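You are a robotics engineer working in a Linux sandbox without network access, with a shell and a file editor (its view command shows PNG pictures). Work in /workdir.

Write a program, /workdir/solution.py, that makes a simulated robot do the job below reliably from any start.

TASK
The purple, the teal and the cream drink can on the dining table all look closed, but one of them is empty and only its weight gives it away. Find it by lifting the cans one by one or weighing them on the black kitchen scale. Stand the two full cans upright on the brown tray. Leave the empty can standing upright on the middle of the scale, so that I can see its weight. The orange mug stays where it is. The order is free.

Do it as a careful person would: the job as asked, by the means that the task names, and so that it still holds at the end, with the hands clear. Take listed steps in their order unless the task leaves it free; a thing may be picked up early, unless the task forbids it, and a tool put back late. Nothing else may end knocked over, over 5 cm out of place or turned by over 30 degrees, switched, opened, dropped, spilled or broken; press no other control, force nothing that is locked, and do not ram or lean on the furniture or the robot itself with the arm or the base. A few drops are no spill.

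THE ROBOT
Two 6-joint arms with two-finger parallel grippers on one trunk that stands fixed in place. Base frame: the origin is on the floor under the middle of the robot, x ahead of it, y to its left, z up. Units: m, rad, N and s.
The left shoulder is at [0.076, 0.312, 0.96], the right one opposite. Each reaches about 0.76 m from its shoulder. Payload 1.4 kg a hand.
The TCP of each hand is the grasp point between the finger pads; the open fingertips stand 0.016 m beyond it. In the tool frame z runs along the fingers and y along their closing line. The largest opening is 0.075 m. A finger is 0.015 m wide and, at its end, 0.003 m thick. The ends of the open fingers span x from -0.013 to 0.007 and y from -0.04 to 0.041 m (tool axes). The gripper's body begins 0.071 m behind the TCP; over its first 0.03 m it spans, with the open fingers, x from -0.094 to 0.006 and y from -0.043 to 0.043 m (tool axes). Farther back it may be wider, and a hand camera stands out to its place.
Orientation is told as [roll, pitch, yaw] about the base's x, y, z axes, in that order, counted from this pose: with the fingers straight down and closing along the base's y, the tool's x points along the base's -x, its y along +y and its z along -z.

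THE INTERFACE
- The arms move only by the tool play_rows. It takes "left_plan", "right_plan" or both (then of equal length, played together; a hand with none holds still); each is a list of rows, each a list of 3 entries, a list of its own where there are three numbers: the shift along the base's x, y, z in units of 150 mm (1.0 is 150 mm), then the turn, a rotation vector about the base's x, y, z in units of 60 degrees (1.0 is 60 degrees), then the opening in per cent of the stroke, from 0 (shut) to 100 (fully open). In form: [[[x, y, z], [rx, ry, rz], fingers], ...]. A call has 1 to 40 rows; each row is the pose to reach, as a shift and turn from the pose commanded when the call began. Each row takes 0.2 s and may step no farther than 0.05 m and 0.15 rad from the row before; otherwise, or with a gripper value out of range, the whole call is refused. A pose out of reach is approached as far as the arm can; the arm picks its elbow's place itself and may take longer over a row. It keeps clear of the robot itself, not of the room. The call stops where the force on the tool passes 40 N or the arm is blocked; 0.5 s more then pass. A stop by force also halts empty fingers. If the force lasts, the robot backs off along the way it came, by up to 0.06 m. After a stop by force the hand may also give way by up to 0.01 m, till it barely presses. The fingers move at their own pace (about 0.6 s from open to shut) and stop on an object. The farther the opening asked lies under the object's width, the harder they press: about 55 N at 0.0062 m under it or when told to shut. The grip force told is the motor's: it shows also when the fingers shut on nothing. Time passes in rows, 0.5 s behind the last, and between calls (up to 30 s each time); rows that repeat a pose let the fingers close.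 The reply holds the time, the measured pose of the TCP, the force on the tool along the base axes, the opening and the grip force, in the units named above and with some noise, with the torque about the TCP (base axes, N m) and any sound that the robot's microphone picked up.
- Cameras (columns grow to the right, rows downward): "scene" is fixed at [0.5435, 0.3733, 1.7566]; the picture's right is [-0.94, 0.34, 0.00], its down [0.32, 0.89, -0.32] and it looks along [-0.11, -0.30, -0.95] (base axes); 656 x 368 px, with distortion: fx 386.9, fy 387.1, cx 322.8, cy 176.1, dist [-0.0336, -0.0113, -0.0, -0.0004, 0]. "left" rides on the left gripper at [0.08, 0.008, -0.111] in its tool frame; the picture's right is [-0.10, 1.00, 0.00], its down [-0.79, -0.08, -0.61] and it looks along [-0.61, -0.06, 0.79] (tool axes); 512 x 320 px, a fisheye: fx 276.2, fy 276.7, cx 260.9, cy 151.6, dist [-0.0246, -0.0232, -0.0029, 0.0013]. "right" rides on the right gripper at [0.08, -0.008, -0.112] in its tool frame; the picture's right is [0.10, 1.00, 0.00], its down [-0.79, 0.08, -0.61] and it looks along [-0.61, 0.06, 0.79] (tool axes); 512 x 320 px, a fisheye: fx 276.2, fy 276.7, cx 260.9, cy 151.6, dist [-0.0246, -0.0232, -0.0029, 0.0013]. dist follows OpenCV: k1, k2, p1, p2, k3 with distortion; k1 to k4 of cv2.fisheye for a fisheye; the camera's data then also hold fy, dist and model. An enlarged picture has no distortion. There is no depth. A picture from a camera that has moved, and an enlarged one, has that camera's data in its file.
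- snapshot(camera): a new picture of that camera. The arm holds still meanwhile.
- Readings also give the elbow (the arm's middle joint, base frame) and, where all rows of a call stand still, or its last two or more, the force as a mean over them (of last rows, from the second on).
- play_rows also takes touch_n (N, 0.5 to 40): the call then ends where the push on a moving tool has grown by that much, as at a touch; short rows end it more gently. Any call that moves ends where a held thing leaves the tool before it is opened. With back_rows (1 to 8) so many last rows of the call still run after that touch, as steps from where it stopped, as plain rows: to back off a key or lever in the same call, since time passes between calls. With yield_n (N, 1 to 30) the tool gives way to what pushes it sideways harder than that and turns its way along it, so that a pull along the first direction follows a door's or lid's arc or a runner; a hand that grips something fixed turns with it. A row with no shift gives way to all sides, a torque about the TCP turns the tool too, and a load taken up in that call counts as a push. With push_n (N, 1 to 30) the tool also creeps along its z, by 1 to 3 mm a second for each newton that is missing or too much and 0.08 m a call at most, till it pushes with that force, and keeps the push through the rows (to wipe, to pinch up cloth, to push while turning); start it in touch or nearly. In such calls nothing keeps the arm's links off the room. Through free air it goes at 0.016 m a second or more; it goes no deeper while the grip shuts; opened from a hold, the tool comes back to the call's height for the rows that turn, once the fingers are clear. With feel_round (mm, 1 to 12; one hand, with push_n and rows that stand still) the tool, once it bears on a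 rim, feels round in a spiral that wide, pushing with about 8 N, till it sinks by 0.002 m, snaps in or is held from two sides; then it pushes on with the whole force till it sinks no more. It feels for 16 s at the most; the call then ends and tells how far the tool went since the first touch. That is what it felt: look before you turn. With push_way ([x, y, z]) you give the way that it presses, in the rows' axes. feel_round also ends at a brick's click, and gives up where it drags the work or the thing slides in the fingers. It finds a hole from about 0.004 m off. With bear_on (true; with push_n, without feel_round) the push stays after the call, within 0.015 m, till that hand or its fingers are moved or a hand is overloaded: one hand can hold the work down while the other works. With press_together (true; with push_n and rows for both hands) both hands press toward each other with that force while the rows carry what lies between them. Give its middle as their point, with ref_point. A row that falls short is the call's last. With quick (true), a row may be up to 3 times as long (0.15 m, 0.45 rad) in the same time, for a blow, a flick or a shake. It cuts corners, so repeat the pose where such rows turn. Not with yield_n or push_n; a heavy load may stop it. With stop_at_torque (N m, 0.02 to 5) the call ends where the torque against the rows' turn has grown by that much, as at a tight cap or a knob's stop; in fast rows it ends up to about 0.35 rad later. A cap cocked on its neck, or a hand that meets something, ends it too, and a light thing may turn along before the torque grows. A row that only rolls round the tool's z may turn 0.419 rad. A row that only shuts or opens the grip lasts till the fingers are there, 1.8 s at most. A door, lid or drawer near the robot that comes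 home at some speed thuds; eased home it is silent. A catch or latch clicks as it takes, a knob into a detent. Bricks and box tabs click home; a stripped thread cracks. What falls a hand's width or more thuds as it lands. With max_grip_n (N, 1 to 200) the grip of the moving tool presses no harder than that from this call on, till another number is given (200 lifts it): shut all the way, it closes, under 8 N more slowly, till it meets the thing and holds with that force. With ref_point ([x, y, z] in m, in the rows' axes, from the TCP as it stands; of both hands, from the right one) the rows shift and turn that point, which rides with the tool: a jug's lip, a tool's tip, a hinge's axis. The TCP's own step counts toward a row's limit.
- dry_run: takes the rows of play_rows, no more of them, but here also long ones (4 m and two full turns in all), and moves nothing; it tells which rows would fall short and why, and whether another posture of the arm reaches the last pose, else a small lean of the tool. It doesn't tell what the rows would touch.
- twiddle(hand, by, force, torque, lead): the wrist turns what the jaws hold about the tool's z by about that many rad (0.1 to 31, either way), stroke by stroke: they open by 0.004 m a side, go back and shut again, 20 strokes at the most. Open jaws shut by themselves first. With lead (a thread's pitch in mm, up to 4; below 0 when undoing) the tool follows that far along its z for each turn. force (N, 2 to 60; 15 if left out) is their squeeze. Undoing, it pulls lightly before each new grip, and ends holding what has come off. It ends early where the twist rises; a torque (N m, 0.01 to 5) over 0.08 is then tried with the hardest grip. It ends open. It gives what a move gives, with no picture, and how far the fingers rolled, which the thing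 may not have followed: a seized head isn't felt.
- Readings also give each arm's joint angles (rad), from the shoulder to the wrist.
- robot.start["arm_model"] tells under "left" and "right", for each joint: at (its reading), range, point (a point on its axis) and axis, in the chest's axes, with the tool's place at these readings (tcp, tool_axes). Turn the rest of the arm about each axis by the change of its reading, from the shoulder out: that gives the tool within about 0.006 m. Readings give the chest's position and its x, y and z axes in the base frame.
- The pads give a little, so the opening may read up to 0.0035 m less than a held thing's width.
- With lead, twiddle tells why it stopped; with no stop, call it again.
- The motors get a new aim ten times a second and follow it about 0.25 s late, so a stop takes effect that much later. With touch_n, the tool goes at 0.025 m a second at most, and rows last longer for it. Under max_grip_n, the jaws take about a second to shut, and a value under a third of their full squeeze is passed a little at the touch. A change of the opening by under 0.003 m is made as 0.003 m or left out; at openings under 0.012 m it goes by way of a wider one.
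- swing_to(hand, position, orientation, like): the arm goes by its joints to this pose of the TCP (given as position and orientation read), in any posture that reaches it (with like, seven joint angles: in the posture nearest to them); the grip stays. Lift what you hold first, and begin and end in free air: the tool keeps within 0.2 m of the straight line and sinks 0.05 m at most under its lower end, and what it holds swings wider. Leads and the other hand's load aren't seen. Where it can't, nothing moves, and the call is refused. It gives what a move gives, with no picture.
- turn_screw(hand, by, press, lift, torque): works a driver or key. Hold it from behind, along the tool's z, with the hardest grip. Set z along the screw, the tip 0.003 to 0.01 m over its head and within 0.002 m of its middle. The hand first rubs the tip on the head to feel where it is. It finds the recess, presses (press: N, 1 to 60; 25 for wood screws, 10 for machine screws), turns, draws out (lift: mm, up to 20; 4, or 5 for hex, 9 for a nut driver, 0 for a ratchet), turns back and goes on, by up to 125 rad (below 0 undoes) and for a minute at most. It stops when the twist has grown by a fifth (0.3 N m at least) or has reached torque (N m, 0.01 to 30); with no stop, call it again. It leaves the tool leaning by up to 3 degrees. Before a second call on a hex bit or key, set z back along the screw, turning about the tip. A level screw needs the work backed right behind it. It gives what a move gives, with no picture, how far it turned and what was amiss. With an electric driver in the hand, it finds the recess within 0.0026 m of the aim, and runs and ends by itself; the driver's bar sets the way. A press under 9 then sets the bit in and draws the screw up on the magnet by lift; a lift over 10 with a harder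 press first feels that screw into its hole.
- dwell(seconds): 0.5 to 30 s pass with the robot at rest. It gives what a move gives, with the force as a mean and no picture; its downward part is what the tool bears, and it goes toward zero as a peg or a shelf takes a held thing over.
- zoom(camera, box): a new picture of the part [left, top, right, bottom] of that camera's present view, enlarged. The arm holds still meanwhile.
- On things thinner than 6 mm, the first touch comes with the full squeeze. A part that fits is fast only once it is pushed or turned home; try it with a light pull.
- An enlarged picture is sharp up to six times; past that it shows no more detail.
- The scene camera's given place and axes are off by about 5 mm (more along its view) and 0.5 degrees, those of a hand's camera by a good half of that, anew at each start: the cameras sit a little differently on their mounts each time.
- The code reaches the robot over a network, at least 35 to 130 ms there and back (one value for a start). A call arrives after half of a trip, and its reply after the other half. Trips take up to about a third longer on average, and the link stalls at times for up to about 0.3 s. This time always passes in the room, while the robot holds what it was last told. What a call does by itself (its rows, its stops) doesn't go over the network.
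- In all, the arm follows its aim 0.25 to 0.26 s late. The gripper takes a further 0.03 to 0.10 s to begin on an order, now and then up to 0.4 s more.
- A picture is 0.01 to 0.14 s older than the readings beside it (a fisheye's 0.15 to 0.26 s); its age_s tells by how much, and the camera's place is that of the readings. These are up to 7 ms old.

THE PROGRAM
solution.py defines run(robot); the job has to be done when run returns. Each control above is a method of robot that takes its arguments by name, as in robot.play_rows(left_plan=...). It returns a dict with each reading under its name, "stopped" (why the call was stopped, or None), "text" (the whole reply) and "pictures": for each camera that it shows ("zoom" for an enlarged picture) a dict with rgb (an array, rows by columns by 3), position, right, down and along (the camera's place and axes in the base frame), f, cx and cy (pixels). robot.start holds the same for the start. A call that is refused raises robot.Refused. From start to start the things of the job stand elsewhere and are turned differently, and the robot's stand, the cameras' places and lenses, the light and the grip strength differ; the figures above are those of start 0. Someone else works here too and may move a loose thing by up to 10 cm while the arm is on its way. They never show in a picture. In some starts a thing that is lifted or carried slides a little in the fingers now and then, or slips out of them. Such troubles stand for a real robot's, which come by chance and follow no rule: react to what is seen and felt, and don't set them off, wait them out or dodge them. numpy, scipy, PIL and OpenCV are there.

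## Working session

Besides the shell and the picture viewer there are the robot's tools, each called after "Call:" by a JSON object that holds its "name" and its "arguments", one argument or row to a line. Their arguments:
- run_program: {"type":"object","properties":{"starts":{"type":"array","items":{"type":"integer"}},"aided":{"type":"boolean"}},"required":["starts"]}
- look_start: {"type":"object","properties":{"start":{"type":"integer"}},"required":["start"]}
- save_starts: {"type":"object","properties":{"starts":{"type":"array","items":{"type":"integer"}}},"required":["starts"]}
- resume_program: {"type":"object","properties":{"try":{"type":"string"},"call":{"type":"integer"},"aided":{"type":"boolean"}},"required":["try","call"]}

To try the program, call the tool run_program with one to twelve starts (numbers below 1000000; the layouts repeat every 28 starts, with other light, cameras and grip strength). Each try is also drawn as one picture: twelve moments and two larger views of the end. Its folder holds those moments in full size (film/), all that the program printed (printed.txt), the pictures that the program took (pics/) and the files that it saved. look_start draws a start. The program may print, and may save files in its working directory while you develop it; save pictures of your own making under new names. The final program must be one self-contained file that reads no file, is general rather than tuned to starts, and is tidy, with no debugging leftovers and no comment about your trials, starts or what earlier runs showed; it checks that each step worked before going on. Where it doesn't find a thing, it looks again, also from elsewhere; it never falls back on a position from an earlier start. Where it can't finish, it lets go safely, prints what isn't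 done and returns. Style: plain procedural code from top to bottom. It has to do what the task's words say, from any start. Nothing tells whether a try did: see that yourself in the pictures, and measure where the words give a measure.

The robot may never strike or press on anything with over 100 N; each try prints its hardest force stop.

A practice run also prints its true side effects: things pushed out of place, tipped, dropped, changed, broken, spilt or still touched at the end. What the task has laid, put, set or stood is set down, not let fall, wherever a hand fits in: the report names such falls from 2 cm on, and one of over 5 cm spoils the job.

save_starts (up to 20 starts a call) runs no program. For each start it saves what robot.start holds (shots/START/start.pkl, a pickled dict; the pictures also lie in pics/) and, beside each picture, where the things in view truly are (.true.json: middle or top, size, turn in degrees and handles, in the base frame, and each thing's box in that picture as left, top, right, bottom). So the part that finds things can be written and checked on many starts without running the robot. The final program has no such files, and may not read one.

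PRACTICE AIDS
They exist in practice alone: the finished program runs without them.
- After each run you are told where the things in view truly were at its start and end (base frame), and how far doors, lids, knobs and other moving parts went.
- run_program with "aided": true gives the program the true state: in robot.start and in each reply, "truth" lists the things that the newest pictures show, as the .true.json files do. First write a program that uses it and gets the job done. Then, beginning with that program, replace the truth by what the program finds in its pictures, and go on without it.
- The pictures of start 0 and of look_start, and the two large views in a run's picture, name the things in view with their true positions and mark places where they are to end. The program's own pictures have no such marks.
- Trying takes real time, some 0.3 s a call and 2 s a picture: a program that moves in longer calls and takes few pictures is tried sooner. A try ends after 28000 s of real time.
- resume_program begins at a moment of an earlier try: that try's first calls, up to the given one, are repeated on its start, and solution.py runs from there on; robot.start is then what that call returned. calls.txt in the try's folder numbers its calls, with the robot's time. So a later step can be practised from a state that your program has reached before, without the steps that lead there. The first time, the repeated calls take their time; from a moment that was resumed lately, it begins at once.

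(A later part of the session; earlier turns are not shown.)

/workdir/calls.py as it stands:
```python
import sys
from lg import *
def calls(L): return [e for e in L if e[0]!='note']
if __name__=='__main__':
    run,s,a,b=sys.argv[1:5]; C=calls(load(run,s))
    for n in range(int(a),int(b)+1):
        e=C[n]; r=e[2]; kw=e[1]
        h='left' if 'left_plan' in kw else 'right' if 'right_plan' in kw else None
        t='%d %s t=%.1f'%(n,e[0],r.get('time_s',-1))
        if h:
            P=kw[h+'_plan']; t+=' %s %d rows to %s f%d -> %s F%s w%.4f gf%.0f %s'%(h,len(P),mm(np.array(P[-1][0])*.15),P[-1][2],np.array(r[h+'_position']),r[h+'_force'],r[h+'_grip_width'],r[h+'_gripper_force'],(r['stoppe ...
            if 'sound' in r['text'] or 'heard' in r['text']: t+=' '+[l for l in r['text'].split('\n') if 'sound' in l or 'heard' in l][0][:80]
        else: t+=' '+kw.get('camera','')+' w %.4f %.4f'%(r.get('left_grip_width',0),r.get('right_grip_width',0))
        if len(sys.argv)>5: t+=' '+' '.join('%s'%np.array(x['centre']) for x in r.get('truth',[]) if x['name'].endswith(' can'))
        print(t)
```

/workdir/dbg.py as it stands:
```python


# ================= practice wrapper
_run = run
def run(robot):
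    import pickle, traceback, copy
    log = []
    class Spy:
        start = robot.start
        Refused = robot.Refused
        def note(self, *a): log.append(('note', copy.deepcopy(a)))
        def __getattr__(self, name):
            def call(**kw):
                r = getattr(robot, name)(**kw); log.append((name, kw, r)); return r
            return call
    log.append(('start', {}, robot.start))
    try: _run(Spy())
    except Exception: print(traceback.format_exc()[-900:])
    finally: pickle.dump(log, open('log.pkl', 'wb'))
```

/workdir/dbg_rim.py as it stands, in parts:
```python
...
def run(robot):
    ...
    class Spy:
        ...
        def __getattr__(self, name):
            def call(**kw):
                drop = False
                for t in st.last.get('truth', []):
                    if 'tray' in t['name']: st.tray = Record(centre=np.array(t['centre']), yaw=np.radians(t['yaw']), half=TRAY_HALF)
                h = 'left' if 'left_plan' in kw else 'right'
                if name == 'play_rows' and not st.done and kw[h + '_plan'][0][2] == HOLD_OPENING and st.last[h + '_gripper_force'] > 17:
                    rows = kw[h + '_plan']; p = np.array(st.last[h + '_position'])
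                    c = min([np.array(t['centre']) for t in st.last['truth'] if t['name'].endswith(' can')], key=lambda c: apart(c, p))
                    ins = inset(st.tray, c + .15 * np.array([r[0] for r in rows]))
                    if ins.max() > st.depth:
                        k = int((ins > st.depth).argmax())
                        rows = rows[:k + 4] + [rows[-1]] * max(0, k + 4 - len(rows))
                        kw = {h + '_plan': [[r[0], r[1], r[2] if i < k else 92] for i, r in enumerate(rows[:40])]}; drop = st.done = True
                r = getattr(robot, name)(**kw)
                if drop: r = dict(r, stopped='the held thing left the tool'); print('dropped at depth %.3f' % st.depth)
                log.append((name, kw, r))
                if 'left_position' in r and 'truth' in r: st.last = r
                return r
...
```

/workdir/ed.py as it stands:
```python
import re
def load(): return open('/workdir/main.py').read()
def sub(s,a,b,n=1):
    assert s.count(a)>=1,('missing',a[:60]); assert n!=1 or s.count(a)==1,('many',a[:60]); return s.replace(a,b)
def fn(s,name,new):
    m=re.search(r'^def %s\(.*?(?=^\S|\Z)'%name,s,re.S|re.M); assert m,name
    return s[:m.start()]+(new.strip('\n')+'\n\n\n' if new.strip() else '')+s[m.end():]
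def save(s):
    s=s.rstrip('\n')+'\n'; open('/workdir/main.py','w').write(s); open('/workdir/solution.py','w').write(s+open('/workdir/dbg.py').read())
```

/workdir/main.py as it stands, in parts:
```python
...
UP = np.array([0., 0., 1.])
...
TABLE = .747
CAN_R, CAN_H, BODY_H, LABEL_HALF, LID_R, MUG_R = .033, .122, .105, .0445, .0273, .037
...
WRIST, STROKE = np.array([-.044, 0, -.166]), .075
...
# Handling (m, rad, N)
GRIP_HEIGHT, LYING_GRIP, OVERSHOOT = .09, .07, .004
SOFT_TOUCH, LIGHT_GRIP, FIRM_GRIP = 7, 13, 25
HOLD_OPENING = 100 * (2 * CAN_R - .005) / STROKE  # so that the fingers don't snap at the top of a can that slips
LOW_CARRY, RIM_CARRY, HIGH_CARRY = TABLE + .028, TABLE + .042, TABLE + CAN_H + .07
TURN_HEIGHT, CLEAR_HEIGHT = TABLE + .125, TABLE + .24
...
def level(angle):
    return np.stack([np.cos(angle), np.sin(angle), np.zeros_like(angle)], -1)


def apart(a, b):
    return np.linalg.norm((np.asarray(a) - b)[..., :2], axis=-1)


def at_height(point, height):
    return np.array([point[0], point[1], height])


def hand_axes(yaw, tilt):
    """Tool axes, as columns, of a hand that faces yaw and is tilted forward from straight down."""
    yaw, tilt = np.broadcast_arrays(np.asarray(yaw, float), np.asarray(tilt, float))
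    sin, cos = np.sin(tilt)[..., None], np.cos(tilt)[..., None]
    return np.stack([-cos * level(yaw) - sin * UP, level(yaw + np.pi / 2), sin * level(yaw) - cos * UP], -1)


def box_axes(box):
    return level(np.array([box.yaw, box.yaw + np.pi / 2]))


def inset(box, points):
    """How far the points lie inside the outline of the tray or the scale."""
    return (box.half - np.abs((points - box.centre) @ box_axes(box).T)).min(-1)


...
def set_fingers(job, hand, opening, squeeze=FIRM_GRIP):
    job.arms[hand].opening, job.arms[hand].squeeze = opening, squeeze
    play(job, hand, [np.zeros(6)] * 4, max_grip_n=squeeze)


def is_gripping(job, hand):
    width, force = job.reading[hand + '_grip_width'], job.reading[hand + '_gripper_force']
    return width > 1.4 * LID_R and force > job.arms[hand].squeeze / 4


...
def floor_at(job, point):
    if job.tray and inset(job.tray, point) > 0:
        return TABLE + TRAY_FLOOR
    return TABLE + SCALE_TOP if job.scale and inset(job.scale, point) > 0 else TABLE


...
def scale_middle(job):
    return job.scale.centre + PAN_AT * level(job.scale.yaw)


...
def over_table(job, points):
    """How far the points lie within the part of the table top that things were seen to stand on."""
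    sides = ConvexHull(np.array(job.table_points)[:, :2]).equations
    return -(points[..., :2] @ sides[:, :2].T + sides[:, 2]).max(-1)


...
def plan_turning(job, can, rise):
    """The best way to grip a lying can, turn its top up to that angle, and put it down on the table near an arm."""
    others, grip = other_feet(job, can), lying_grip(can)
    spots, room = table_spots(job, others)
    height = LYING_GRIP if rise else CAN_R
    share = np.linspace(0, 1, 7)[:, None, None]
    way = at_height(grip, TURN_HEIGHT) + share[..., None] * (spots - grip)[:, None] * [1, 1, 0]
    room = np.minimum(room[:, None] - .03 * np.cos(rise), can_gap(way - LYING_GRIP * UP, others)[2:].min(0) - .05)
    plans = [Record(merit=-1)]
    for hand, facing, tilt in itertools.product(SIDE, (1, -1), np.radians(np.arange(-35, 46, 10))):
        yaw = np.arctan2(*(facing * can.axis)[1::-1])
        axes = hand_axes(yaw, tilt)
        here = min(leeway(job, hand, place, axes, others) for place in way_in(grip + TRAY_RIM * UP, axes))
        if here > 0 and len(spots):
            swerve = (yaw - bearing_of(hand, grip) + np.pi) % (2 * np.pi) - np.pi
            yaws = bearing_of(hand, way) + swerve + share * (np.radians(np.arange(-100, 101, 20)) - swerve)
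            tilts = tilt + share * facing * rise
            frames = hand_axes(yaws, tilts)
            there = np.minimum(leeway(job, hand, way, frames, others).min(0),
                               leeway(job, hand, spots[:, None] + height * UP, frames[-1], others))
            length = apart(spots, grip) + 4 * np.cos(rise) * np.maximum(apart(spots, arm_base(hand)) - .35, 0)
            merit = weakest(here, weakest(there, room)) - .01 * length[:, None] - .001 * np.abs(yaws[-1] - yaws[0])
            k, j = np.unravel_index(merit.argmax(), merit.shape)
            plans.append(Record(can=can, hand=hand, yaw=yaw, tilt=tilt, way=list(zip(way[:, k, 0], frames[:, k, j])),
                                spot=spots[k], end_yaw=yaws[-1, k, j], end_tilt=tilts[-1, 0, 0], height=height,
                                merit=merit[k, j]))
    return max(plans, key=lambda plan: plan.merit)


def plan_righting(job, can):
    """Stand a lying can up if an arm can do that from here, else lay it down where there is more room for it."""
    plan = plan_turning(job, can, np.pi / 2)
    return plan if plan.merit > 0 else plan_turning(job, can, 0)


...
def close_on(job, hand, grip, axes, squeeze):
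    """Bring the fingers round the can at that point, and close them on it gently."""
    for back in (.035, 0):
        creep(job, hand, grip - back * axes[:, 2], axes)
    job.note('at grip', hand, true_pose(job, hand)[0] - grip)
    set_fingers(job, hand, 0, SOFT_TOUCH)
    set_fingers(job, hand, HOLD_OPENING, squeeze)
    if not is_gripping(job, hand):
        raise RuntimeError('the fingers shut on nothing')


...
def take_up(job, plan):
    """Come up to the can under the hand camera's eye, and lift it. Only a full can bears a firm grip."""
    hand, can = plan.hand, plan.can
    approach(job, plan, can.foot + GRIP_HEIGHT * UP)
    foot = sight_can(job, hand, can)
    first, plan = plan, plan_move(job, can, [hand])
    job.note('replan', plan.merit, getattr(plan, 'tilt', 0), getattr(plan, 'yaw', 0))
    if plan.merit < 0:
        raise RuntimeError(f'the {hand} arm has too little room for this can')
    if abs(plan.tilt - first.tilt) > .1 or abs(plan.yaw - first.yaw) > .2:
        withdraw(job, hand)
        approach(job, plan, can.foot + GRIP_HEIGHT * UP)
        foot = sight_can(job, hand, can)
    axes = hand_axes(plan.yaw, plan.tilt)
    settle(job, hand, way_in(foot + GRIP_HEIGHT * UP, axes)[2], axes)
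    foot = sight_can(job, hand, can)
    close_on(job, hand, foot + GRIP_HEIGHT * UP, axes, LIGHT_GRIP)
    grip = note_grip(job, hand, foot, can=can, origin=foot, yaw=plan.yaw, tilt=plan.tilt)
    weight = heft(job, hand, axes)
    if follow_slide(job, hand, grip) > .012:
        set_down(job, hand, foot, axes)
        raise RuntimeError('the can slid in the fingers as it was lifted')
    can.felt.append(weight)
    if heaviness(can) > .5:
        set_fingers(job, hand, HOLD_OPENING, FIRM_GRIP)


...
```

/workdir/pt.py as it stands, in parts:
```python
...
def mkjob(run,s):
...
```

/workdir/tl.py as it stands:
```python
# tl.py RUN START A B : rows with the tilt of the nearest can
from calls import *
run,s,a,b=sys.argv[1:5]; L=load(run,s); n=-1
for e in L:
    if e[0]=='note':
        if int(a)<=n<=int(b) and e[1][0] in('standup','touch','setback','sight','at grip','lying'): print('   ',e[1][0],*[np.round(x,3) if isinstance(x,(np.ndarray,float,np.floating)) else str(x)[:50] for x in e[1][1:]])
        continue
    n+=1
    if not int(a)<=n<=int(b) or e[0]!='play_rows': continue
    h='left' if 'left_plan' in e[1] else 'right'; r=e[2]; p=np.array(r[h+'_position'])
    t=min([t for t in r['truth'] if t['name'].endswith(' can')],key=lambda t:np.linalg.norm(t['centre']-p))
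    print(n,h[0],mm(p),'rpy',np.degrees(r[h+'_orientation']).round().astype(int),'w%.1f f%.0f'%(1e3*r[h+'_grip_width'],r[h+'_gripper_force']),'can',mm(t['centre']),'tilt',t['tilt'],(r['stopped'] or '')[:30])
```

```bash
cd /workdir && cat > e23.py <<'E'
from ed import *
s=load()
s=sub(s,"GRIP_HEIGHT, LYING_GRIP, OVERSHOOT = .09, .07, .004","GRIP_HEIGHT, LYING_GRIP, GRIP_SHORT, OVERSHOOT = .09, .07, .003, .004")
s=sub(s,"HOLD_OPENING = 100 * (2 * CAN_R - .005) / STROKE  # so that the fingers don't snap at the top of a can that slips\n","PINCH = .0045  # held this little under the can's width, the fingers don't snap at its top if it slips\n")
s=sub(s,"    set_fingers(job, hand, HOLD_OPENING, squeeze)\n    if not is_gripping(job, hand):","    set_fingers(job, hand, max(0, 100 * (job.reading[hand + '_grip_width'] - PINCH) / STROKE), squeeze)\n    if not is_gripping(job, hand):")
s=sub(s,"set_fingers(job, hand, HOLD_OPENING, FIRM_GRIP)","set_fingers(job, hand, job.arms[hand].opening, FIRM_GRIP)")
s=sub(s,"close_on(job, hand, foot + GRIP_HEIGHT * UP, axes, LIGHT_GRIP)","close_on(job, hand, foot + GRIP_HEIGHT * UP - GRIP_SHORT * level(plan.yaw), axes, LIGHT_GRIP)")
s=sub(s,"""    height = LYING_GRIP if rise else CAN_R
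""","""    height, end_swerves = (LYING_GRIP, np.radians(np.arange(-100, 101, 20))) if rise else (CAN_R, np.radians([-90, 90]))
""")
s=sub(s,"share * (np.radians(np.arange(-100, 101, 20)) - swerve)","share * (end_swerves - swerve)")
save(s)
E
python e23.py && sed -i "s/kw\[h + '_plan'\]\[0\]\[2\] == HOLD_OPENING/60 < kw[h + '_plan'][0][2] < 90/" dbg_rim.py && cat > pt2.py <<'E'
from pt import *
import collections
rng=np.random.default_rng(int(sys.argv[1])); cnt=collections.Counter()
for it in range(int(sys.argv[2])):
    s=240+it%10; job,L=mkjob(37,s)
    me=job.cans[rng.integers(3)]; goal=job.scale.centre if 'empty' in me.name else job.tray.centre
    p=me.foot+rng.uniform(0,.85)*(goal-me.foot)*[1,1,0]; a=M.level(rng.uniform(0,6.28)); c=p+.07*a
    ends=c+np.linspace(-.05,.05,5)[:,None]*a
    oth=[o for o in job.cans if o is not me]
    ins=M.inset(job.tray,ends)
    if min(M.apart(ends,o.foot).min() for o in oth)<.066 or M.inset(job.scale,ends).max()>-.02 or (ins.max()>-.02 and ins.min()<.03) or M.over_table(job,c)<-.06: continue
    me.foot,me.axis=M.at_height(c,M.floor_at(job,c)),a
    hist=[]; cleared=False
    for k in range(5):
        pl=M.plan_righting(job,me)
        if pl.merit<=0:
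            if cleared: hist.append('none'); break
            cleared=True; hist.append('clear')
            for i,o in enumerate(oth): o.foot=M.at_height(M.scale_middle(job),M.TABLE+.018) if 'empty' in o.name else M.at_height(job.tray.centre+(.06-.1*i*('empty' in me.name))*M.box_axes(job.tray)[0]*np.sign(M.box_axes(job.tray)[0,0]),M.TABLE+.008)
            continue
        if pl.height==M.LYING_GRIP: hist.append('stand'); break
        hist.append('lay'); me.axis=pl.way[-1][1]@M.hand_axes(pl.yaw,pl.tilt).T@me.axis; me.foot=pl.spot
    cnt[' '.join(hist)]+=1
    if hist[-1]!='stand': print(s,c[:2],'a %.0f'%np.degrees(np.arctan2(a[1],a[0])),hist)
print(cnt)
E
python pt2.py 1 250
```

```text
245 [0.483 0.073] a 22 ['lay', 'lay', 'lay', 'lay', 'lay']
249 [ 0.389 -0.151] a -65 ['lay', 'lay', 'lay', 'lay', 'lay']
242 [0.508 0.202] a 71 ['clear', 'none']
248 [0.642 0.167] a 56 ['clear', 'none']
243 [0.653 0.18 ] a -17 ['lay', 'lay', 'lay', 'lay', 'lay']
242 [0.41  0.199] a 29 ['lay', 'lay', 'lay', 'lay', 'lay']
246 [0.455 0.015] a 24 ['lay', 'lay', 'lay', 'lay', 'lay']
245 [0.424 0.02 ] a 144 ['lay', 'lay', 'lay', 'lay', 'lay']
246 [0.317 0.138] a 159 ['lay', 'lay', 'lay', 'lay', 'lay']
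245 [0.382 0.148] a 33 ['lay', 'lay', 'lay', 'lay', 'lay']
240 [ 0.319 -0.018] a 141 ['lay', 'lay', 'lay', 'lay', 'lay']
243 [0.317 0.168] a 104 ['lay', 'lay', 'lay', 'lay', 'lay']
245 [0.357 0.047] a -63 ['lay', 'lay', 'lay', 'lay', 'lay']
242 [0.495 0.182] a 30 ['lay', 'lay', 'lay', 'lay', 'lay']
Counter({'stand': 42, 'lay stand': 16, 'lay lay lay lay lay': 12, 'clear stand': 5, 'clear none': 2, 'clear lay stand': 1, 'lay lay lay stand': 1, 'lay lay stand': 1, 'lay clear stand': 1})
```

```bash
cd /workdir && cat > e24.py <<'E'
from ed import *
s=load()
s=fn(s,'plan_righting','''
def plan_righting(job, can):
    """Stand a lying can up if an arm can do so from here. Else lay it handier; on the table, as a last choice."""
    plan = plan_turning(job, can, np.pi / 2)
    if plan.merit < 0:
        plan = plan_turning(job, can, 0)
        if floor_at(job, can.foot) == TABLE:
            plan.merit = min(plan.merit, 0)
    return plan
''')
save(s)
E
python e24.py && sed -i "s/if pl.merit<=0:/if pl.merit<0 or pl.merit==0 and not cleared:/" pt2.py && python pt2.py 1 250 & python pt2.py 2 250; wait
```

```text
242 [0.508 0.202] a 71 ['clear', 'none']
248 [0.642 0.167] a 56 ['clear', 'none']
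243 [0.653 0.18 ] a -17 ['lay', 'clear', 'lay', 'lay', 'lay']
245 [0.382 0.148] a 33 ['clear', 'lay', 'lay', 'lay', 'lay']
Counter({'stand': 42, 'clear lay stand': 17, 'clear stand': 14, 'clear lay lay stand': 3, 'clear none': 2, 'lay stand': 1, 'lay clear lay lay lay': 1, 'clear lay lay lay lay': 1})
249 [ 0.414 -0.081] a 14 ['lay', 'lay', 'lay', 'lay', 'lay']
243 [0.619 0.212] a 5 ['lay', 'lay', 'lay', 'lay', 'lay']
243 [0.391 0.05 ] a -42 ['lay', 'lay', 'lay', 'lay', 'lay']
243 [0.436 0.103] a 24 ['lay', 'lay', 'lay', 'lay', 'lay']
246 [0.611 0.132] a -16 ['lay', 'lay', 'lay', 'lay', 'lay']
242 [0.496 0.183] a 32 ['lay', 'lay', 'lay', 'lay', 'lay']
240 [ 0.251 -0.111] a -172 ['clear', 'none']
243 [0.42  0.091] a 112 ['lay', 'lay', 'lay', 'lay', 'lay']
245 [0.493 0.089] a 175 ['lay', 'lay', 'lay', 'lay', 'lay']
245 [0.486 0.198] a -47 ['lay', 'lay', 'lay', 'lay', 'lay']
243 [0.441 0.081] a 5 ['lay', 'lay', 'lay', 'lay', 'lay']
247 [ 0.431 -0.094] a -30 ['lay', 'lay', 'lay', 'lay', 'lay']
242 [0.513 0.201] a 71 ['clear', 'none']
243 [0.308 0.157] a 119 ['lay', 'lay', 'lay', 'lay', 'lay']
248 [ 0.433 -0.194] a -39 ['lay', 'lay', 'lay', 'lay', 'lay']
248 [ 0.424 -0.192] a -68 ['lay', 'lay', 'lay', 'lay', 'lay']
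249 [0.395 0.02 ] a 104 ['lay', 'lay', 'lay', 'lay', 'lay']
243 [0.442 0.289] a 56 ['lay', 'lay', 'lay', 'lay', 'lay']
245 [0.48  0.306] a 54 ['lay', 'lay', 'lay', 'lay', 'lay']
243 [0.414 0.052] a -30 ['lay', 'lay', 'lay', 'lay', 'lay']
245 [0.405 0.12 ] a 16 ['lay', 'lay', 'lay', 'lay', 'lay']
249 [ 0.435 -0.071] a -56 ['lay', 'lay', 'lay', 'lay', 'lay']
Counter({'stand': 36, 'lay lay lay lay lay': 20, 'lay stand': 17, 'clear stand': 4, 'clear lay stand': 4, 'lay lay stand': 2, 'clear none': 2, 'lay lay lay stand': 1, 'lay clear stand': 1})
```

```bash
cd /workdir && sed -i "s/hist.append('lay'); /hist.append('lay'); dbg.append(desc(pl)+' | '+desc(M.plan_turning(job,me,np.pi\/2))); /; s/hist=\[\]; cleared=False/hist=[]; dbg=[]; cleared=False/; s/a\[0\])),hist)/a[0])),hist,*dbg[-2:],sep='\\\\n   ')/" pt2.py && (python pt2.py 1 250 > /tmp/o1 & python pt2.py 2 250 > /tmp/o2; wait); cat /tmp/o1 /tmp/o2 | tr -s '\n ' | paste -sd' ' | sed 's/ \(24[0-9]\) /\n\1 /g' | cut -c1-420
```

```text
242  [0.508 0.202]  a 71  ['clear', 'none']
248  [0.642 0.167]  a 56  ['clear', 'none']
243  [0.653 0.18 ]  a -17  ['lay', 'clear', 'lay', 'lay', 'lay']  left h33 yaw -109 tilt 15 -> -109 15 at [0.4 0.18] m 0 | left h70 yaw -109 tilt -15 -> -62 75 at [0.4 0.16] m -4  left h33 yaw -109 tilt 15 -> -109 15 at [0.4 0.18] m 0 | left h70 yaw -109 tilt -15 -> -62 75 at [0.4 0.16] m -4
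245  [0.382 0.148]  a 33  ['clear', 'lay', 'lay', 'lay', 'lay']  left h33 yaw 63 tilt 15 -> 63 15 at [0.38 0.14] m 0 | left h70 yaw 63 tilt -15 -> 16 75 at [0.38 0.16] m -4  left h33 yaw 63 tilt 15 -> 63 15 at [0.38 0.14] m 0 | left h70 yaw 63 tilt -15 -> 16 75 at [0.38 0.16] m -4 Counter({'stand': 42, 'clear lay stand': 17, 'clear stand': 14, 'clear lay lay stand': 3, 'clear none': 2, 'lay stand': 1, 'lay clear lay 
243  [0.619 0.212]  a 5  ['lay', 'clear', 'lay', 'lay', 'lay']  left h33 yaw -109 tilt 15 -> -109 15 at [0.4 0.18] m 0 | left h70 yaw -109 tilt -15 -> -62 75 at [0.4 0.16] m -4  left h33 yaw -109 tilt 15 -> -109 15 at [0.4 0.18] m 0 | left h70 yaw -109 tilt -15 -> -62 75 at [0.4 0.16] m -4
243  [0.436 0.103]  a 24  ['clear', 'lay', 'lay', 'lay', 'lay']  left h33 yaw 63 tilt 15 -> 63 15 at [0.38 0.14] m 0 | left h70 yaw 63 tilt -15 -> 16 75 at [0.38 0.16] m -4  left h33 yaw 63 tilt 15 -> 63 15 at [0.38 0.14] m 0 | left h70 yaw 63 tilt -15 -> 16 75 at [0.38 0.16] m -4
240  [ 0.251 -0.111]  a -172  ['clear', 'none']
243  [0.441 0.081]  a 5  ['clear', 'lay', 'lay', 'lay', 'lay']  left h33 yaw 61 tilt 5 -> 61 5 at [0.38 0.12] m 0 | left h70 yaw 61 tilt -15 -> 13 75 at [0.38 0.14] m -4  left h33 yaw 61 tilt 5 -> 61 5 at [0.38 0.12] m 0 | left h70 yaw 61 tilt -15 -> 13 75 at [0.38 0.14] m -4
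242  [0.513 0.201]  a 71  ['clear', 'none']
243  [0.442 0.289]  a 56  ['clear', 'lay', 'lay', 'lay', 'lay']  left h33 yaw 71 tilt 15 -> 71 15 at [0.4 0.18] m 0 | left h70 yaw 71 tilt -15 -> 24 75 at [0.4 0.2] m -4  left h33 yaw 71 tilt 15 -> 71 15 at [0.4 0.18] m 0 | left h70 yaw 71 tilt -15 -> 24 75 at [0.4 0.2] m -4
245  [0.48 0.306]  a 54  ['clear', 'lay', 'lay', 'lay', 'lay']  left h33 yaw 63 tilt 15 -> 63 15 at [0.38 0.14] m 0 | left h70 yaw 63 tilt -15 -> 16 75 at [0.38 0.16] m -4  left h33 yaw 63 tilt 15 -> 63 15 at [0.38 0.14] m 0 | left h70 yaw 63 tilt -15 -> 16 75 at [0.38 0.16] m -4 Counter({'stand': 36, 'clear lay stand': 25, 'clear stand': 13, 'clear lay lay stand': 5, 'clear lay lay lay lay': 4, 'clear none': 2, 'lay
```

```bash
cd /workdir && python - <<'E'
from ed import *
s=load()
s=sub(s,"np.radians(np.arange(-35, 46, 10))","np.radians(np.arange(-35, 46, 5))")
s=sub(s,"= .09, .07, .003, .004","= .09, .075, .003, .004")
save(s)
E
(python pt2.py 1 250 > /tmp/o1 & python pt2.py 2 250 > /tmp/o2; wait); cat /tmp/o1 /tmp/o2 | tr -s '\n ' | paste -sd' ' | sed 's/ \(24[0-9]\) /\n\1 /g; s/Counter/\nCounter/g' | cut -c1-260; cat main.py dbg_rim.py > solution.py
```

```text
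242  [0.508 0.202]  a 71  ['clear', 'none']
248  [0.642 0.167]  a 56  ['clear', 'none'] 
Counter({'stand': 46, 'clear lay stand': 17, 'clear stand': 13, 'lay stand': 2, 'clear none': 2, 'clear lay lay stand': 1})
240  [ 0.251 -0.111]  a -172  ['clear', 'none']
242  [0.513 0.201]  a 71  ['clear', 'none'] 
Counter({'stand': 38, 'clear lay stand': 32, 'clear stand': 12, 'clear none': 2, 'lay stand': 1, 'lay clear stand': 1, 'clear lay lay stand': 1})
```

Call:
{"name": "run_program", "arguments": {
  "starts": [241,242,245,247,248,249],
  "aided": true
}}

```text
start 241: the program ran to its end; ended at 878 s after 616 calls; force stops 0; side effects: drink can tipped; picture: runs/041_start241/film.png
truly, at the start (base frame, m): drink can middle [0.349, 0.185, 0.808], turned -149.0 degrees; amenity tray middle [0.608, 0.202, 0.758], turned 32.0 degrees; drink can middle [0.338, -0.04, 0.808], turned -76.0 degrees; empty can middle [0.433, 0.022, 0.808], turned 80.0 degrees; kitchen scale pan top [0.58, -0.081, 0.765], turned 180.0 degrees; kitchen scale tare button middle [0.525, 0.023, 0.766], slid to -0.0 (shut 0.0, open 0.002); kitchen scale middle [0.58, -0.063, 0.756], turned 180.0 degrees
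truly, at the end (base frame, m): drink can middle [0.383, 0.156, 0.78], turned 159.0 degrees; amenity tray middle [0.601, 0.199, 0.758], turned 30.0 degrees; drink can middle [0.355, -0.03, 0.808], turned -69.0 degrees; empty can middle [0.578, -0.081, 0.826], turned 32.0 degrees; kitchen scale pan top [0.58, -0.081, 0.765], turned 180.0 degrees
truly, parts that move: kitchen scale tare button slides from 0 (shut) to 2 (open) mm: -0 at the start, -0 to -0 on the way, -0 at the end
dropped at depth 0.023
Setback: the can slipped out of the fingers
Setback: the left arm stopped in row 10 (left hand): the held thing left the tool; the commanded pose is now 
Setback: the left arm stopped in row 14 (left hand): the held thing left the tool; the commanded pose is now 
Setback: the can is not where it was seen
Setback: the can slipped out of the fingers
Setback: the left arm stopped in row 7 (left hand): the held thing left the tool; the commanded pose is now t

start 242: the program ran to its end; ended at 584 s after 384 calls; force stops 0; side effects: none; picture: runs/041_start242/film.png
truly, at the start (base frame, m): drink can middle [0.344, 0.166, 0.808], turned -116.0 degrees; amenity tray middle [0.648, 0.101, 0.758], turned 1.0 degrees; drink can middle [0.354, -0.139, 0.808], turned 90.0 degrees; empty can middle [0.373, -0.046, 0.808], turned -51.0 degrees; kitchen scale pan top [0.58, -0.131, 0.765], turned 180.0 degrees; kitchen scale tare button middle [0.525, -0.027, 0.766], slid to -0.0 (shut 0.0, open 0.002); kitchen scale middle [0.58, -0.113, 0.756], turned 180.0 degrees
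truly, at the end (base frame, m): drink can middle [0.693, 0.106, 0.813], turned -65.0 degrees; amenity tray middle [0.648, 0.101, 0.758], turned 1.0 degrees; drink can middle [0.6, 0.092, 0.813], turned 126.0 degrees; empty can middle [0.58, -0.129, 0.826], turned -14.0 degrees; kitchen scale pan top [0.58, -0.131, 0.765], turned 180.0 degrees
truly, parts that move: kitchen scale tare button slides from 0 (shut) to 2 (open) mm: -0 at the start, -0 to -0 on the way, -0 at the end
Setback: the can slipped out of the fingers
dropped at depth -0.011
Setback: the can slipped out of the fingers
Setback: the left arm stopped in row 15 (left hand): the held thing left the tool; the commanded pose is now 
Done: the full cans stand on the tray and the empty one on the scale.

start 245: the program ran to its end; ended at 978 s after 627 calls; force stops 0; side effects: drink can tipped; picture: runs/041_start245/film.png
truly, at the start (base frame, m): drink can middle [0.414, 0.251, 0.808], turned -17.0 degrees; amenity tray middle [0.68, 0.233, 0.758], turned -4.0 degrees; drink can middle [0.427, -0.09, 0.808], turned -82.0 degrees; empty can middle [0.315, 0.116, 0.808], turned -132.0 degrees; kitchen scale pan top [0.58, -0.081, 0.765], turned 180.0 degrees; kitchen scale tare button middle [0.525, 0.023, 0.766], slid to -0.0 (shut 0.0, open 0.002); kitchen scale middle [0.58, -0.063, 0.756], turned 180.0 degrees
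truly, at the end (base frame, m): drink can middle [0.425, 0.006, 0.78], turned 39.0 degrees; amenity tray middle [0.68, 0.233, 0.758], turned -4.0 degrees; drink can middle [0.759, 0.197, 0.813], turned -32.0 degrees; empty can middle [0.588, -0.08, 0.826], turned -147.0 degrees; kitchen scale pan top [0.58, -0.081, 0.765], turned 180.0 degrees
truly, parts that move: kitchen scale tare button slides from 0 (shut) to 2 (open) mm: -0 at the start, -0 to -0 on the way, -0 at the end
Setback: the can slipped out of the fingers
Setback: the can is not where it was seen
dropped at depth 0.013
Setback: the can slipped out of the fingers
Setback: the left arm stopped in row 13 (left hand): the held thing left the tool; the commanded pose is now 
Setback: the left arm stopped in row 7 (left hand): the held thing left the tool; the commanded pose is now t

start 247: the program ran to its end; ended at 293 s after 207 calls; force stops 0; side effects: none; picture: runs/041_start247/film.png
truly, at the start (base frame, m): drink can middle [0.358, 0.209, 0.808], turned -157.0 degrees; amenity tray middle [0.587, 0.173, 0.758], turned -5.0 degrees; drink can middle [0.314, -0.119, 0.808], turned 142.0 degrees; empty can middle [0.44, 0.024, 0.808], turned -4.0 degrees; kitchen scale pan top [0.58, -0.081, 0.765], turned 180.0 degrees; kitchen scale tare button middle [0.525, 0.023, 0.766], slid to -0.0 (shut 0.0, open 0.002); kitchen scale middle [0.58, -0.063, 0.756], turned 180.0 degrees
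truly, at the end (base frame, m): drink can middle [0.64, 0.172, 0.813], turned -148.0 degrees; amenity tray middle [0.591, 0.173, 0.758], turned -4.0 degrees; drink can middle [0.545, 0.173, 0.813], turned -173.0 degrees; empty can middle [0.586, -0.083, 0.826], turned -3.0 degrees; kitchen scale pan top [0.58, -0.081, 0.765], turned 180.0 degrees
truly, parts that move: kitchen scale tare button slides from 0 (shut) to 2 (open) mm: -0 at the start, -0 to -0 on the way, -0 at the end
Setback: the can is not where it was seen
dropped at depth -0.017
Setback: the can slipped out of the fingers
Done: the full cans stand on the tray and the empty one on the scale.

start 248: the program ran to its end; ended at 506 s after 334 calls; force stops 0; side effects: none; picture: runs/041_start248/film.png
truly, at the start (base frame, m): drink can middle [0.308, 0.189, 0.808], turned 169.0 degrees; amenity tray middle [0.656, 0.171, 0.758], turned -169.0 degrees; drink can middle [0.375, -0.154, 0.808], turned 2.0 degrees; empty can middle [0.382, 0.021, 0.808], turned -107.0 degrees; kitchen scale pan top [0.58, -0.081, 0.765], turned 180.0 degrees; kitchen scale tare button middle [0.525, 0.023, 0.766], slid to -0.0 (shut 0.0, open 0.002); kitchen scale middle [0.58, -0.063, 0.756], turned 180.0 degrees
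truly, at the end (base frame, m): drink can middle [0.698, 0.175, 0.813], turned -109.0 degrees; amenity tray middle [0.656, 0.171, 0.758], turned -169.0 degrees; drink can middle [0.61, 0.154, 0.813], turned 57.0 degrees; empty can middle [0.576, -0.079, 0.826], turned -168.0 degrees; kitchen scale pan top [0.58, -0.081, 0.765], turned 180.0 degrees
truly, parts that move: kitchen scale tare button slides from 0 (shut) to 2 (open) mm: -0 at the start, -0 to -0 on the way, -0 at the end
dropped at depth 0.002
Setback: the can slipped out of the fingers
Setback: the can is not where it was seen
Done: the full cans stand on the tray and the empty one on the scale.

start 249: the program ran to its end; ended at 416 s after 265 calls; force stops 0; side effects: none; picture: runs/041_start249/film.png
truly, at the start (base frame, m): drink can middle [0.468, 0.111, 0.808], turned -107.0 degrees; amenity tray middle [0.665, 0.147, 0.758], turned -157.0 degrees; drink can middle [0.316, -0.121, 0.808], turned 101.0 degrees; empty can middle [0.303, 0.038, 0.808], turned 13.0 degrees; kitchen scale pan top [0.58, -0.131, 0.765], turned 180.0 degrees; kitchen scale tare button middle [0.525, -0.027, 0.766], slid to -0.0 (shut 0.0, open 0.002); kitchen scale middle [0.58, -0.113, 0.756], turned 180.0 degrees
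truly, at the end (base frame, m): drink can middle [0.677, 0.163, 0.813], turned -27.0 degrees; amenity tray middle [0.665, 0.147, 0.758], turned -157.0 degrees; drink can middle [0.603, 0.131, 0.813], turned -166.0 degrees; empty can middle [0.571, -0.12, 0.826], turned -37.0 degrees
truly, parts that move: kitchen scale tare button slides from 0 (shut) to 2 (open) mm: -0 at the start, -0 to -0 on the way, -0 at the end
dropped at depth -0.015
Setback: the can slipped out of the fingers
Done: the full cans stand on the tray and the empty one on the scale.
```

```bash
cd /workdir; for s in 241 245 242; do echo == $s; python lg.py 41 $s standup touch setback | cut -c1-150; done
```

```text
== 241
33 setback the can slipped out of the fingers
94 standup left [  31.422   45.    -113.629   45.   ] [0.38  0.16  0.747] 0.014
104 setback the left arm stopped in row 10 (left hand): the held thing left the tool; the commanded pose is now the measured one
163 standup left [  32.147   45.    -113.629   45.   ] [0.38  0.16  0.747] 0.014
173 setback the left arm stopped in row 14 (left hand): the held thing left the tool; the commanded pose is now the measured one
228 standup left [30.314 35.    66.371 35.   ] [0.38  0.16  0.747] 0.01
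255 touch [11.4  7.1  6.   3.   2.8  2.3  2.   1.3]     2   -0    1
315 setback the can is not where it was seen
408 touch [12.3  7.5  6.4  2.5 -3.1 -3.7 -4.5 -4.8 -5.8]     3    1   -6
488 setback the can slipped out of the fingers
548 standup left [ 66.115 -20.     19.444  70.   ] [0.38  0.18  0.747] 0.009
558 setback the left arm stopped in row 7 (left hand): the held thing left the tool; the commanded pose is now the measured one
616 standup left [ 67.896 -20.     19.444  70.   ] [0.38  0.18  0.747] 0.014
== 245
24 setback the can slipped out of the fingers
40 setback the can is not where it was seen
71 setback the can slipped out of the fingers
164 touch [13.9 11.5  6.6  2.8 -2.8 -3.5 -3.9 -4.1 -4.3]     4    1   -4
223 standup left [-2.046 45.    63.435 45.   ] [0.38  0.14  0.747] 0.007
233 setback the left arm stopped in row 13 (left hand): the held thing left the tool; the commanded pose is now the measured one
332 touch [ 8.2  6.7  3.8 -0.1 -2.8 -3.9 -3.4 -3.8]     3   -1   -4
392 standup left [ 1.116 45.    63.435 45.   ] [0.38  0.14  0.747] 0.004
419 touch [13.7 13.5 10.4  3.9  3.7  3.5  3.1  2.9]     2    1    3
476 standup right [ 63.009  35.    129.806  35.   ] [0.42  0.    0.747] 0
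502 touch [13.   7.   5.8  5.4  2.7  2.5  2.2]     0    1    2
561 standup left [ -50.908   45.    -120.556  -45.   ] [0.38  0.18  0.747] 0.034
571 setback the left arm stopped in row 7 (left hand): the held thing left the tool; the commanded pose is now the measured one
627 standup left [ -51.27    45.    -120.556  -45.   ] [0.38  0.18  0.747] 0.035
== 242
30 setback the can slipped out of the fingers
66 setback the can slipped out of the fingers
127 standup left [  1.685  40.     51.928 -50.   ] [0.36  0.14  0.747] 0.03
137 setback the left arm stopped in row 15 (left hand): the held thing left the tool; the commanded pose is now the measured one
198 standup left [ -1.204  35.     54.983 -55.   ] [0.36  0.16  0.747] 0.022
226 touch [ 12.    7.8   2.6  -2.6  -8.4  -8.5  -9.2  -9.5 -10.2]    -1   -2  -10
275 touch [15.  11.8  7.2  2.3  0.1  0.2 -0.2 -0.3]     2   -1   -0
324 touch [14.6 12.8  9.1  8.7  4.2  2.8  2.7  1.8  1.2]     2   -1    1
373 touch [12.2  3.8  1.9 -1.2 -4.4 -5.3 -5.8 -6.2 -6.8]     3   -1   -7
```

```bash
cd /workdir && python tl.py 41 241 98 105 | cut -c1-140; python tl.py 41 241 169 174 | cut -c1-140; python tl.py 41 241 554 559 | cut -c1-140;  python tl.py 41 245 229 234 | cut -c1-140; python tl.py 41 245 567 572 | cut -c1-140; python tl.py 41 242 133 138 | cut -c1-140; echo; python tl.py 41 241 478 489 | cut -c1-140; python tl.py 41 245 19 25 | cut -c1-140; python tl.py 41 242 19 31 | cut -c1-140
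```

```text
98 l  546  199  874 rpy [ -5 -46  37] w75.0 f0 can  588  223  785 tilt 90 
    sight left 0.82 [ 0.014  0.011 -0.002  0.025 -0.034  0.011]
100 l  560  209  817 rpy [ -4 -45  37] w75.0 f0 can  588  223  785 tilt 90 
101 l  588  219  799 rpy [ -6 -47  38] w75.0 f0 can  588  223  785 tilt 90 
    at grip left [ 0.004 -0.001  0.004]
102 l  590  218  801 rpy [ -7 -47  38] w65.0 f10 can  591  219  785 tilt 90 
103 l  590  218  801 rpy [ -7 -46  38] w64.8 f24 can  591  219  785 tilt 90 
104 l  593  220  864 rpy [ -8 -48  39] w60.2 f0 can  576  212  785 tilt 90 stopped in row 10 (left hand):
    setback the left arm stopped in row 10 (left hand): the he
105 l  593  219  864 rpy [ -8 -48  39] w70.3 f0 can  576  212  785 tilt 90 
169 l  550  193  821 rpy [ -5 -45  38] w75.0 f0 can  576  212  785 tilt 90 
170 l  571  208  797 rpy [ -5 -46  38] w75.0 f0 can  576  212  785 tilt 90 
    at grip left [0.001 0.    0.001]
171 l  575  207  798 rpy [ -6 -46  38] w65.3 f10 can  577  210  785 tilt 90 
172 l  575  207  798 rpy [ -6 -46  38] w65.0 f25 can  577  210  785 tilt 90 
173 l  565  208  872 rpy [ -4 -45  37] w60.2 f0 can  583  144  785 tilt 90 stopped in row 14 (left hand):
    setback the left arm stopped in row 14 (left hand): the he
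174 l  565  208  872 rpy [ -4 -45  37] w70.3 f0 can  583  144  785 tilt 90 
554 l  395  178  817 rpy [-1 20 70] w75.0 f0 can  387  154  780 tilt 90 
555 l  390  168  783 rpy [-1 20 70] w75.0 f0 can  387  154  780 tilt 90 
    at grip left [-0.     0.001 -0.001]
556 l  390  167  783 rpy [-1 20 70] w65.3 f9 can  385  154  780 tilt 90 
557 l  390  167  783 rpy [-1 20 70] w65.0 f25 can  385  154  780 tilt 90 
558 l  389  165  826 rpy [-1 21 70] w60.5 f0 can  383  156  780 tilt 90 stopped in row 7 (left hand): 
    setback the left arm stopped in row 7 (left hand): the hel
559 l  389  165  826 rpy [-1 21 70] w70.5 f0 can  383  156  780 tilt 90 
229 l  649  238  809 rpy [  3 -41  -6] w74.9 f0 can  662  235  785 tilt 90 
230 l  670  239  784 rpy [  3 -40  -6] w74.9 f0 can  662  234  785 tilt 90 
    at grip left [-0.     0.001  0.   ]
231 l  671  239  784 rpy [  3 -41  -6] w65.3 f6 can  662  239  785 tilt 90 
232 l  671  239  784 rpy [  3 -41  -6] w65.3 f21 can  662  239  785 tilt 90 
233 l  686  236  878 rpy [  3 -45  -6] w61.4 f0 can  664  267  785 tilt 90 stopped in row 13 (left hand):
    setback the left arm stopped in row 13 (left hand): the he
234 l  686  236  878 rpy [  3 -45  -6] w71.3 f0 can  664  267  785 tilt 90 
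567 l  414   40  805 rpy [  1 -42 -53] w74.9 f0 can  434   -4  780 tilt 90 
568 l  427   20  782 rpy [  1 -41 -53] w74.9 f0 can  434   -4  780 tilt 90 
    at grip left [-0.001 -0.     0.001]
569 l  426   18  783 rpy [  0 -42 -52] w65.0 f11 can  435   -4  780 tilt 90 
570 l  426   18  783 rpy [  0 -42 -53] w65.0 f21 can  435   -4  780 tilt 90 
571 l  434   16  827 rpy [  1 -43 -53] w60.4 f0 can  425    6  780 tilt 90 stopped in row 7 (left hand): 
    setback the left arm stopped in row 7 (left hand): the hel
572 l  434   16  827 rpy [  1 -43 -53] w70.3 f0 can  425    6  780 tilt 90 
133 l  375  106  818 rpy [ -1 -41   1] w75.0 f0 can  417  117  780 tilt 90 
134 l  397  107  791 rpy [  0 -41   1] w75.0 f0 can  417  117  780 tilt 90 
    at grip left [0.    0.001 0.001]
135 l  400  104  792 rpy [ -1 -41   1] w65.5 f6 can  417  114  780 tilt 90 
136 l  400  104  792 rpy [ -1 -41   1] w65.3 f26 can  417  114  780 tilt 90 
137 l  406  103  892 rpy [ -2 -43   2] w60.5 f0 can  405   96  780 tilt 90 stopped in row 15 (left hand):
    setback the left arm stopped in row 15 (left hand): the he
138 l  406  104  892 rpy [ -2 -43   2] w70.6 f0 can  405   96  780 tilt 90 

478 l  328  -42  848 rpy [ -4 -43 -46] w65.5 f10 can  338  -40  808 tilt 0 
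480 l  323  -34  859 rpy [ -4 -40 -46] w65.5 f10 can  332  -31  818 tilt 1 
481 l  328  -42  883 rpy [ -5 -41 -45] w65.5 f10 can  338  -40  842 tilt 1 
483 l  329  -42  884 rpy [ -5 -41 -46] w65.3 f24 can  338  -41  843 tilt 1 
486 l  327  -41  879 rpy [ -4 -42 -46] w65.3 f24 can  337  -40  838 tilt 1 
488 l  364  -34  891 rpy [ -5 -46 -42] w61.5 f0 can  356  -28  809 tilt 1 stopped in row 7 (left hand): 
    setback the can slipped out of the fingers
489 l  364  -34  891 rpy [ -5 -46 -42] w71.5 f0 can  355  -30  808 tilt 0 
19 l  399  265  843 rpy [  0 -61 -27] w74.9 f0 can  414  251  808 tilt 0 
20 l  429  251  829 rpy [  0 -61 -29] w74.9 f0 can  414  251  808 tilt 0 
    at grip left [-0.  0.  0.]
21 l  428  250  829 rpy [ -1 -61 -28] w65.0 f10 can  415  252  808 tilt 1 
22 l  428  250  829 rpy [ -1 -61 -28] w65.0 f10 can  415  252  808 tilt 1 
24 l  437  249  863 rpy [  4 -64 -32] w60.7 f0 can  407  253  808 tilt 0 stopped in row 5 (left hand): 
    setback the can slipped out of the fingers
25 l  437  249  863 rpy [  4 -64 -32] w70.6 f0 can  407  253  808 tilt 0 
19 l  345  162  844 rpy [  3 -56 -60] w75.0 f0 can  344  166  808 tilt 0 
    at grip left [ 0.    -0.001  0.001]
20 l  347  161  845 rpy [  4 -56 -60] w65.5 f6 can  345  166  808 tilt 0 
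21 l  347  161  845 rpy [  4 -56 -60] w65.3 f10 can  345  166  808 tilt 0 
23 l  342  163  862 rpy [  2 -54 -58] w65.3 f11 can  339  169  824 tilt 1 
24 l  346  162  880 rpy [  3 -55 -59] w65.3 f10 can  344  167  841 tilt 1 
26 l  347  162  881 rpy [  3 -55 -59] w65.1 f26 can  345  167  842 tilt 1 
28 l  345  162  872 rpy [  3 -55 -59] w65.1 f26 can  342  168  833 tilt 1 
30 l  400  136  892 rpy [ 10 -59 -60] w61.2 f0 can  370  151  808 tilt 0 stopped in row 9 (left hand): 
    setback the can slipped out of the fingers
31 l  400  136  892 rpy [ 10 -59 -60] w71.3 f0 can  370  151  808 tilt 0 
```

```bash
cd /workdir && cat main.py dbg.py > solution.py && cp main.py exp/main_rigid1.py && sed -i "s/if e\[1\]\[h+\"_plan\"\]\[-1\]\[2\] not in (0,) and abs(e\[1\]\[h+\"_plan\"\]\[-1\]\[2\]-81.33)>.01: /if e[1][h+'_plan'][-1][2]>88: /" ge.py && grep -n ">88" ge.py
```

```text
10:        if e[1][h+'_plan'][-1][2]>88: last=None; continue
```

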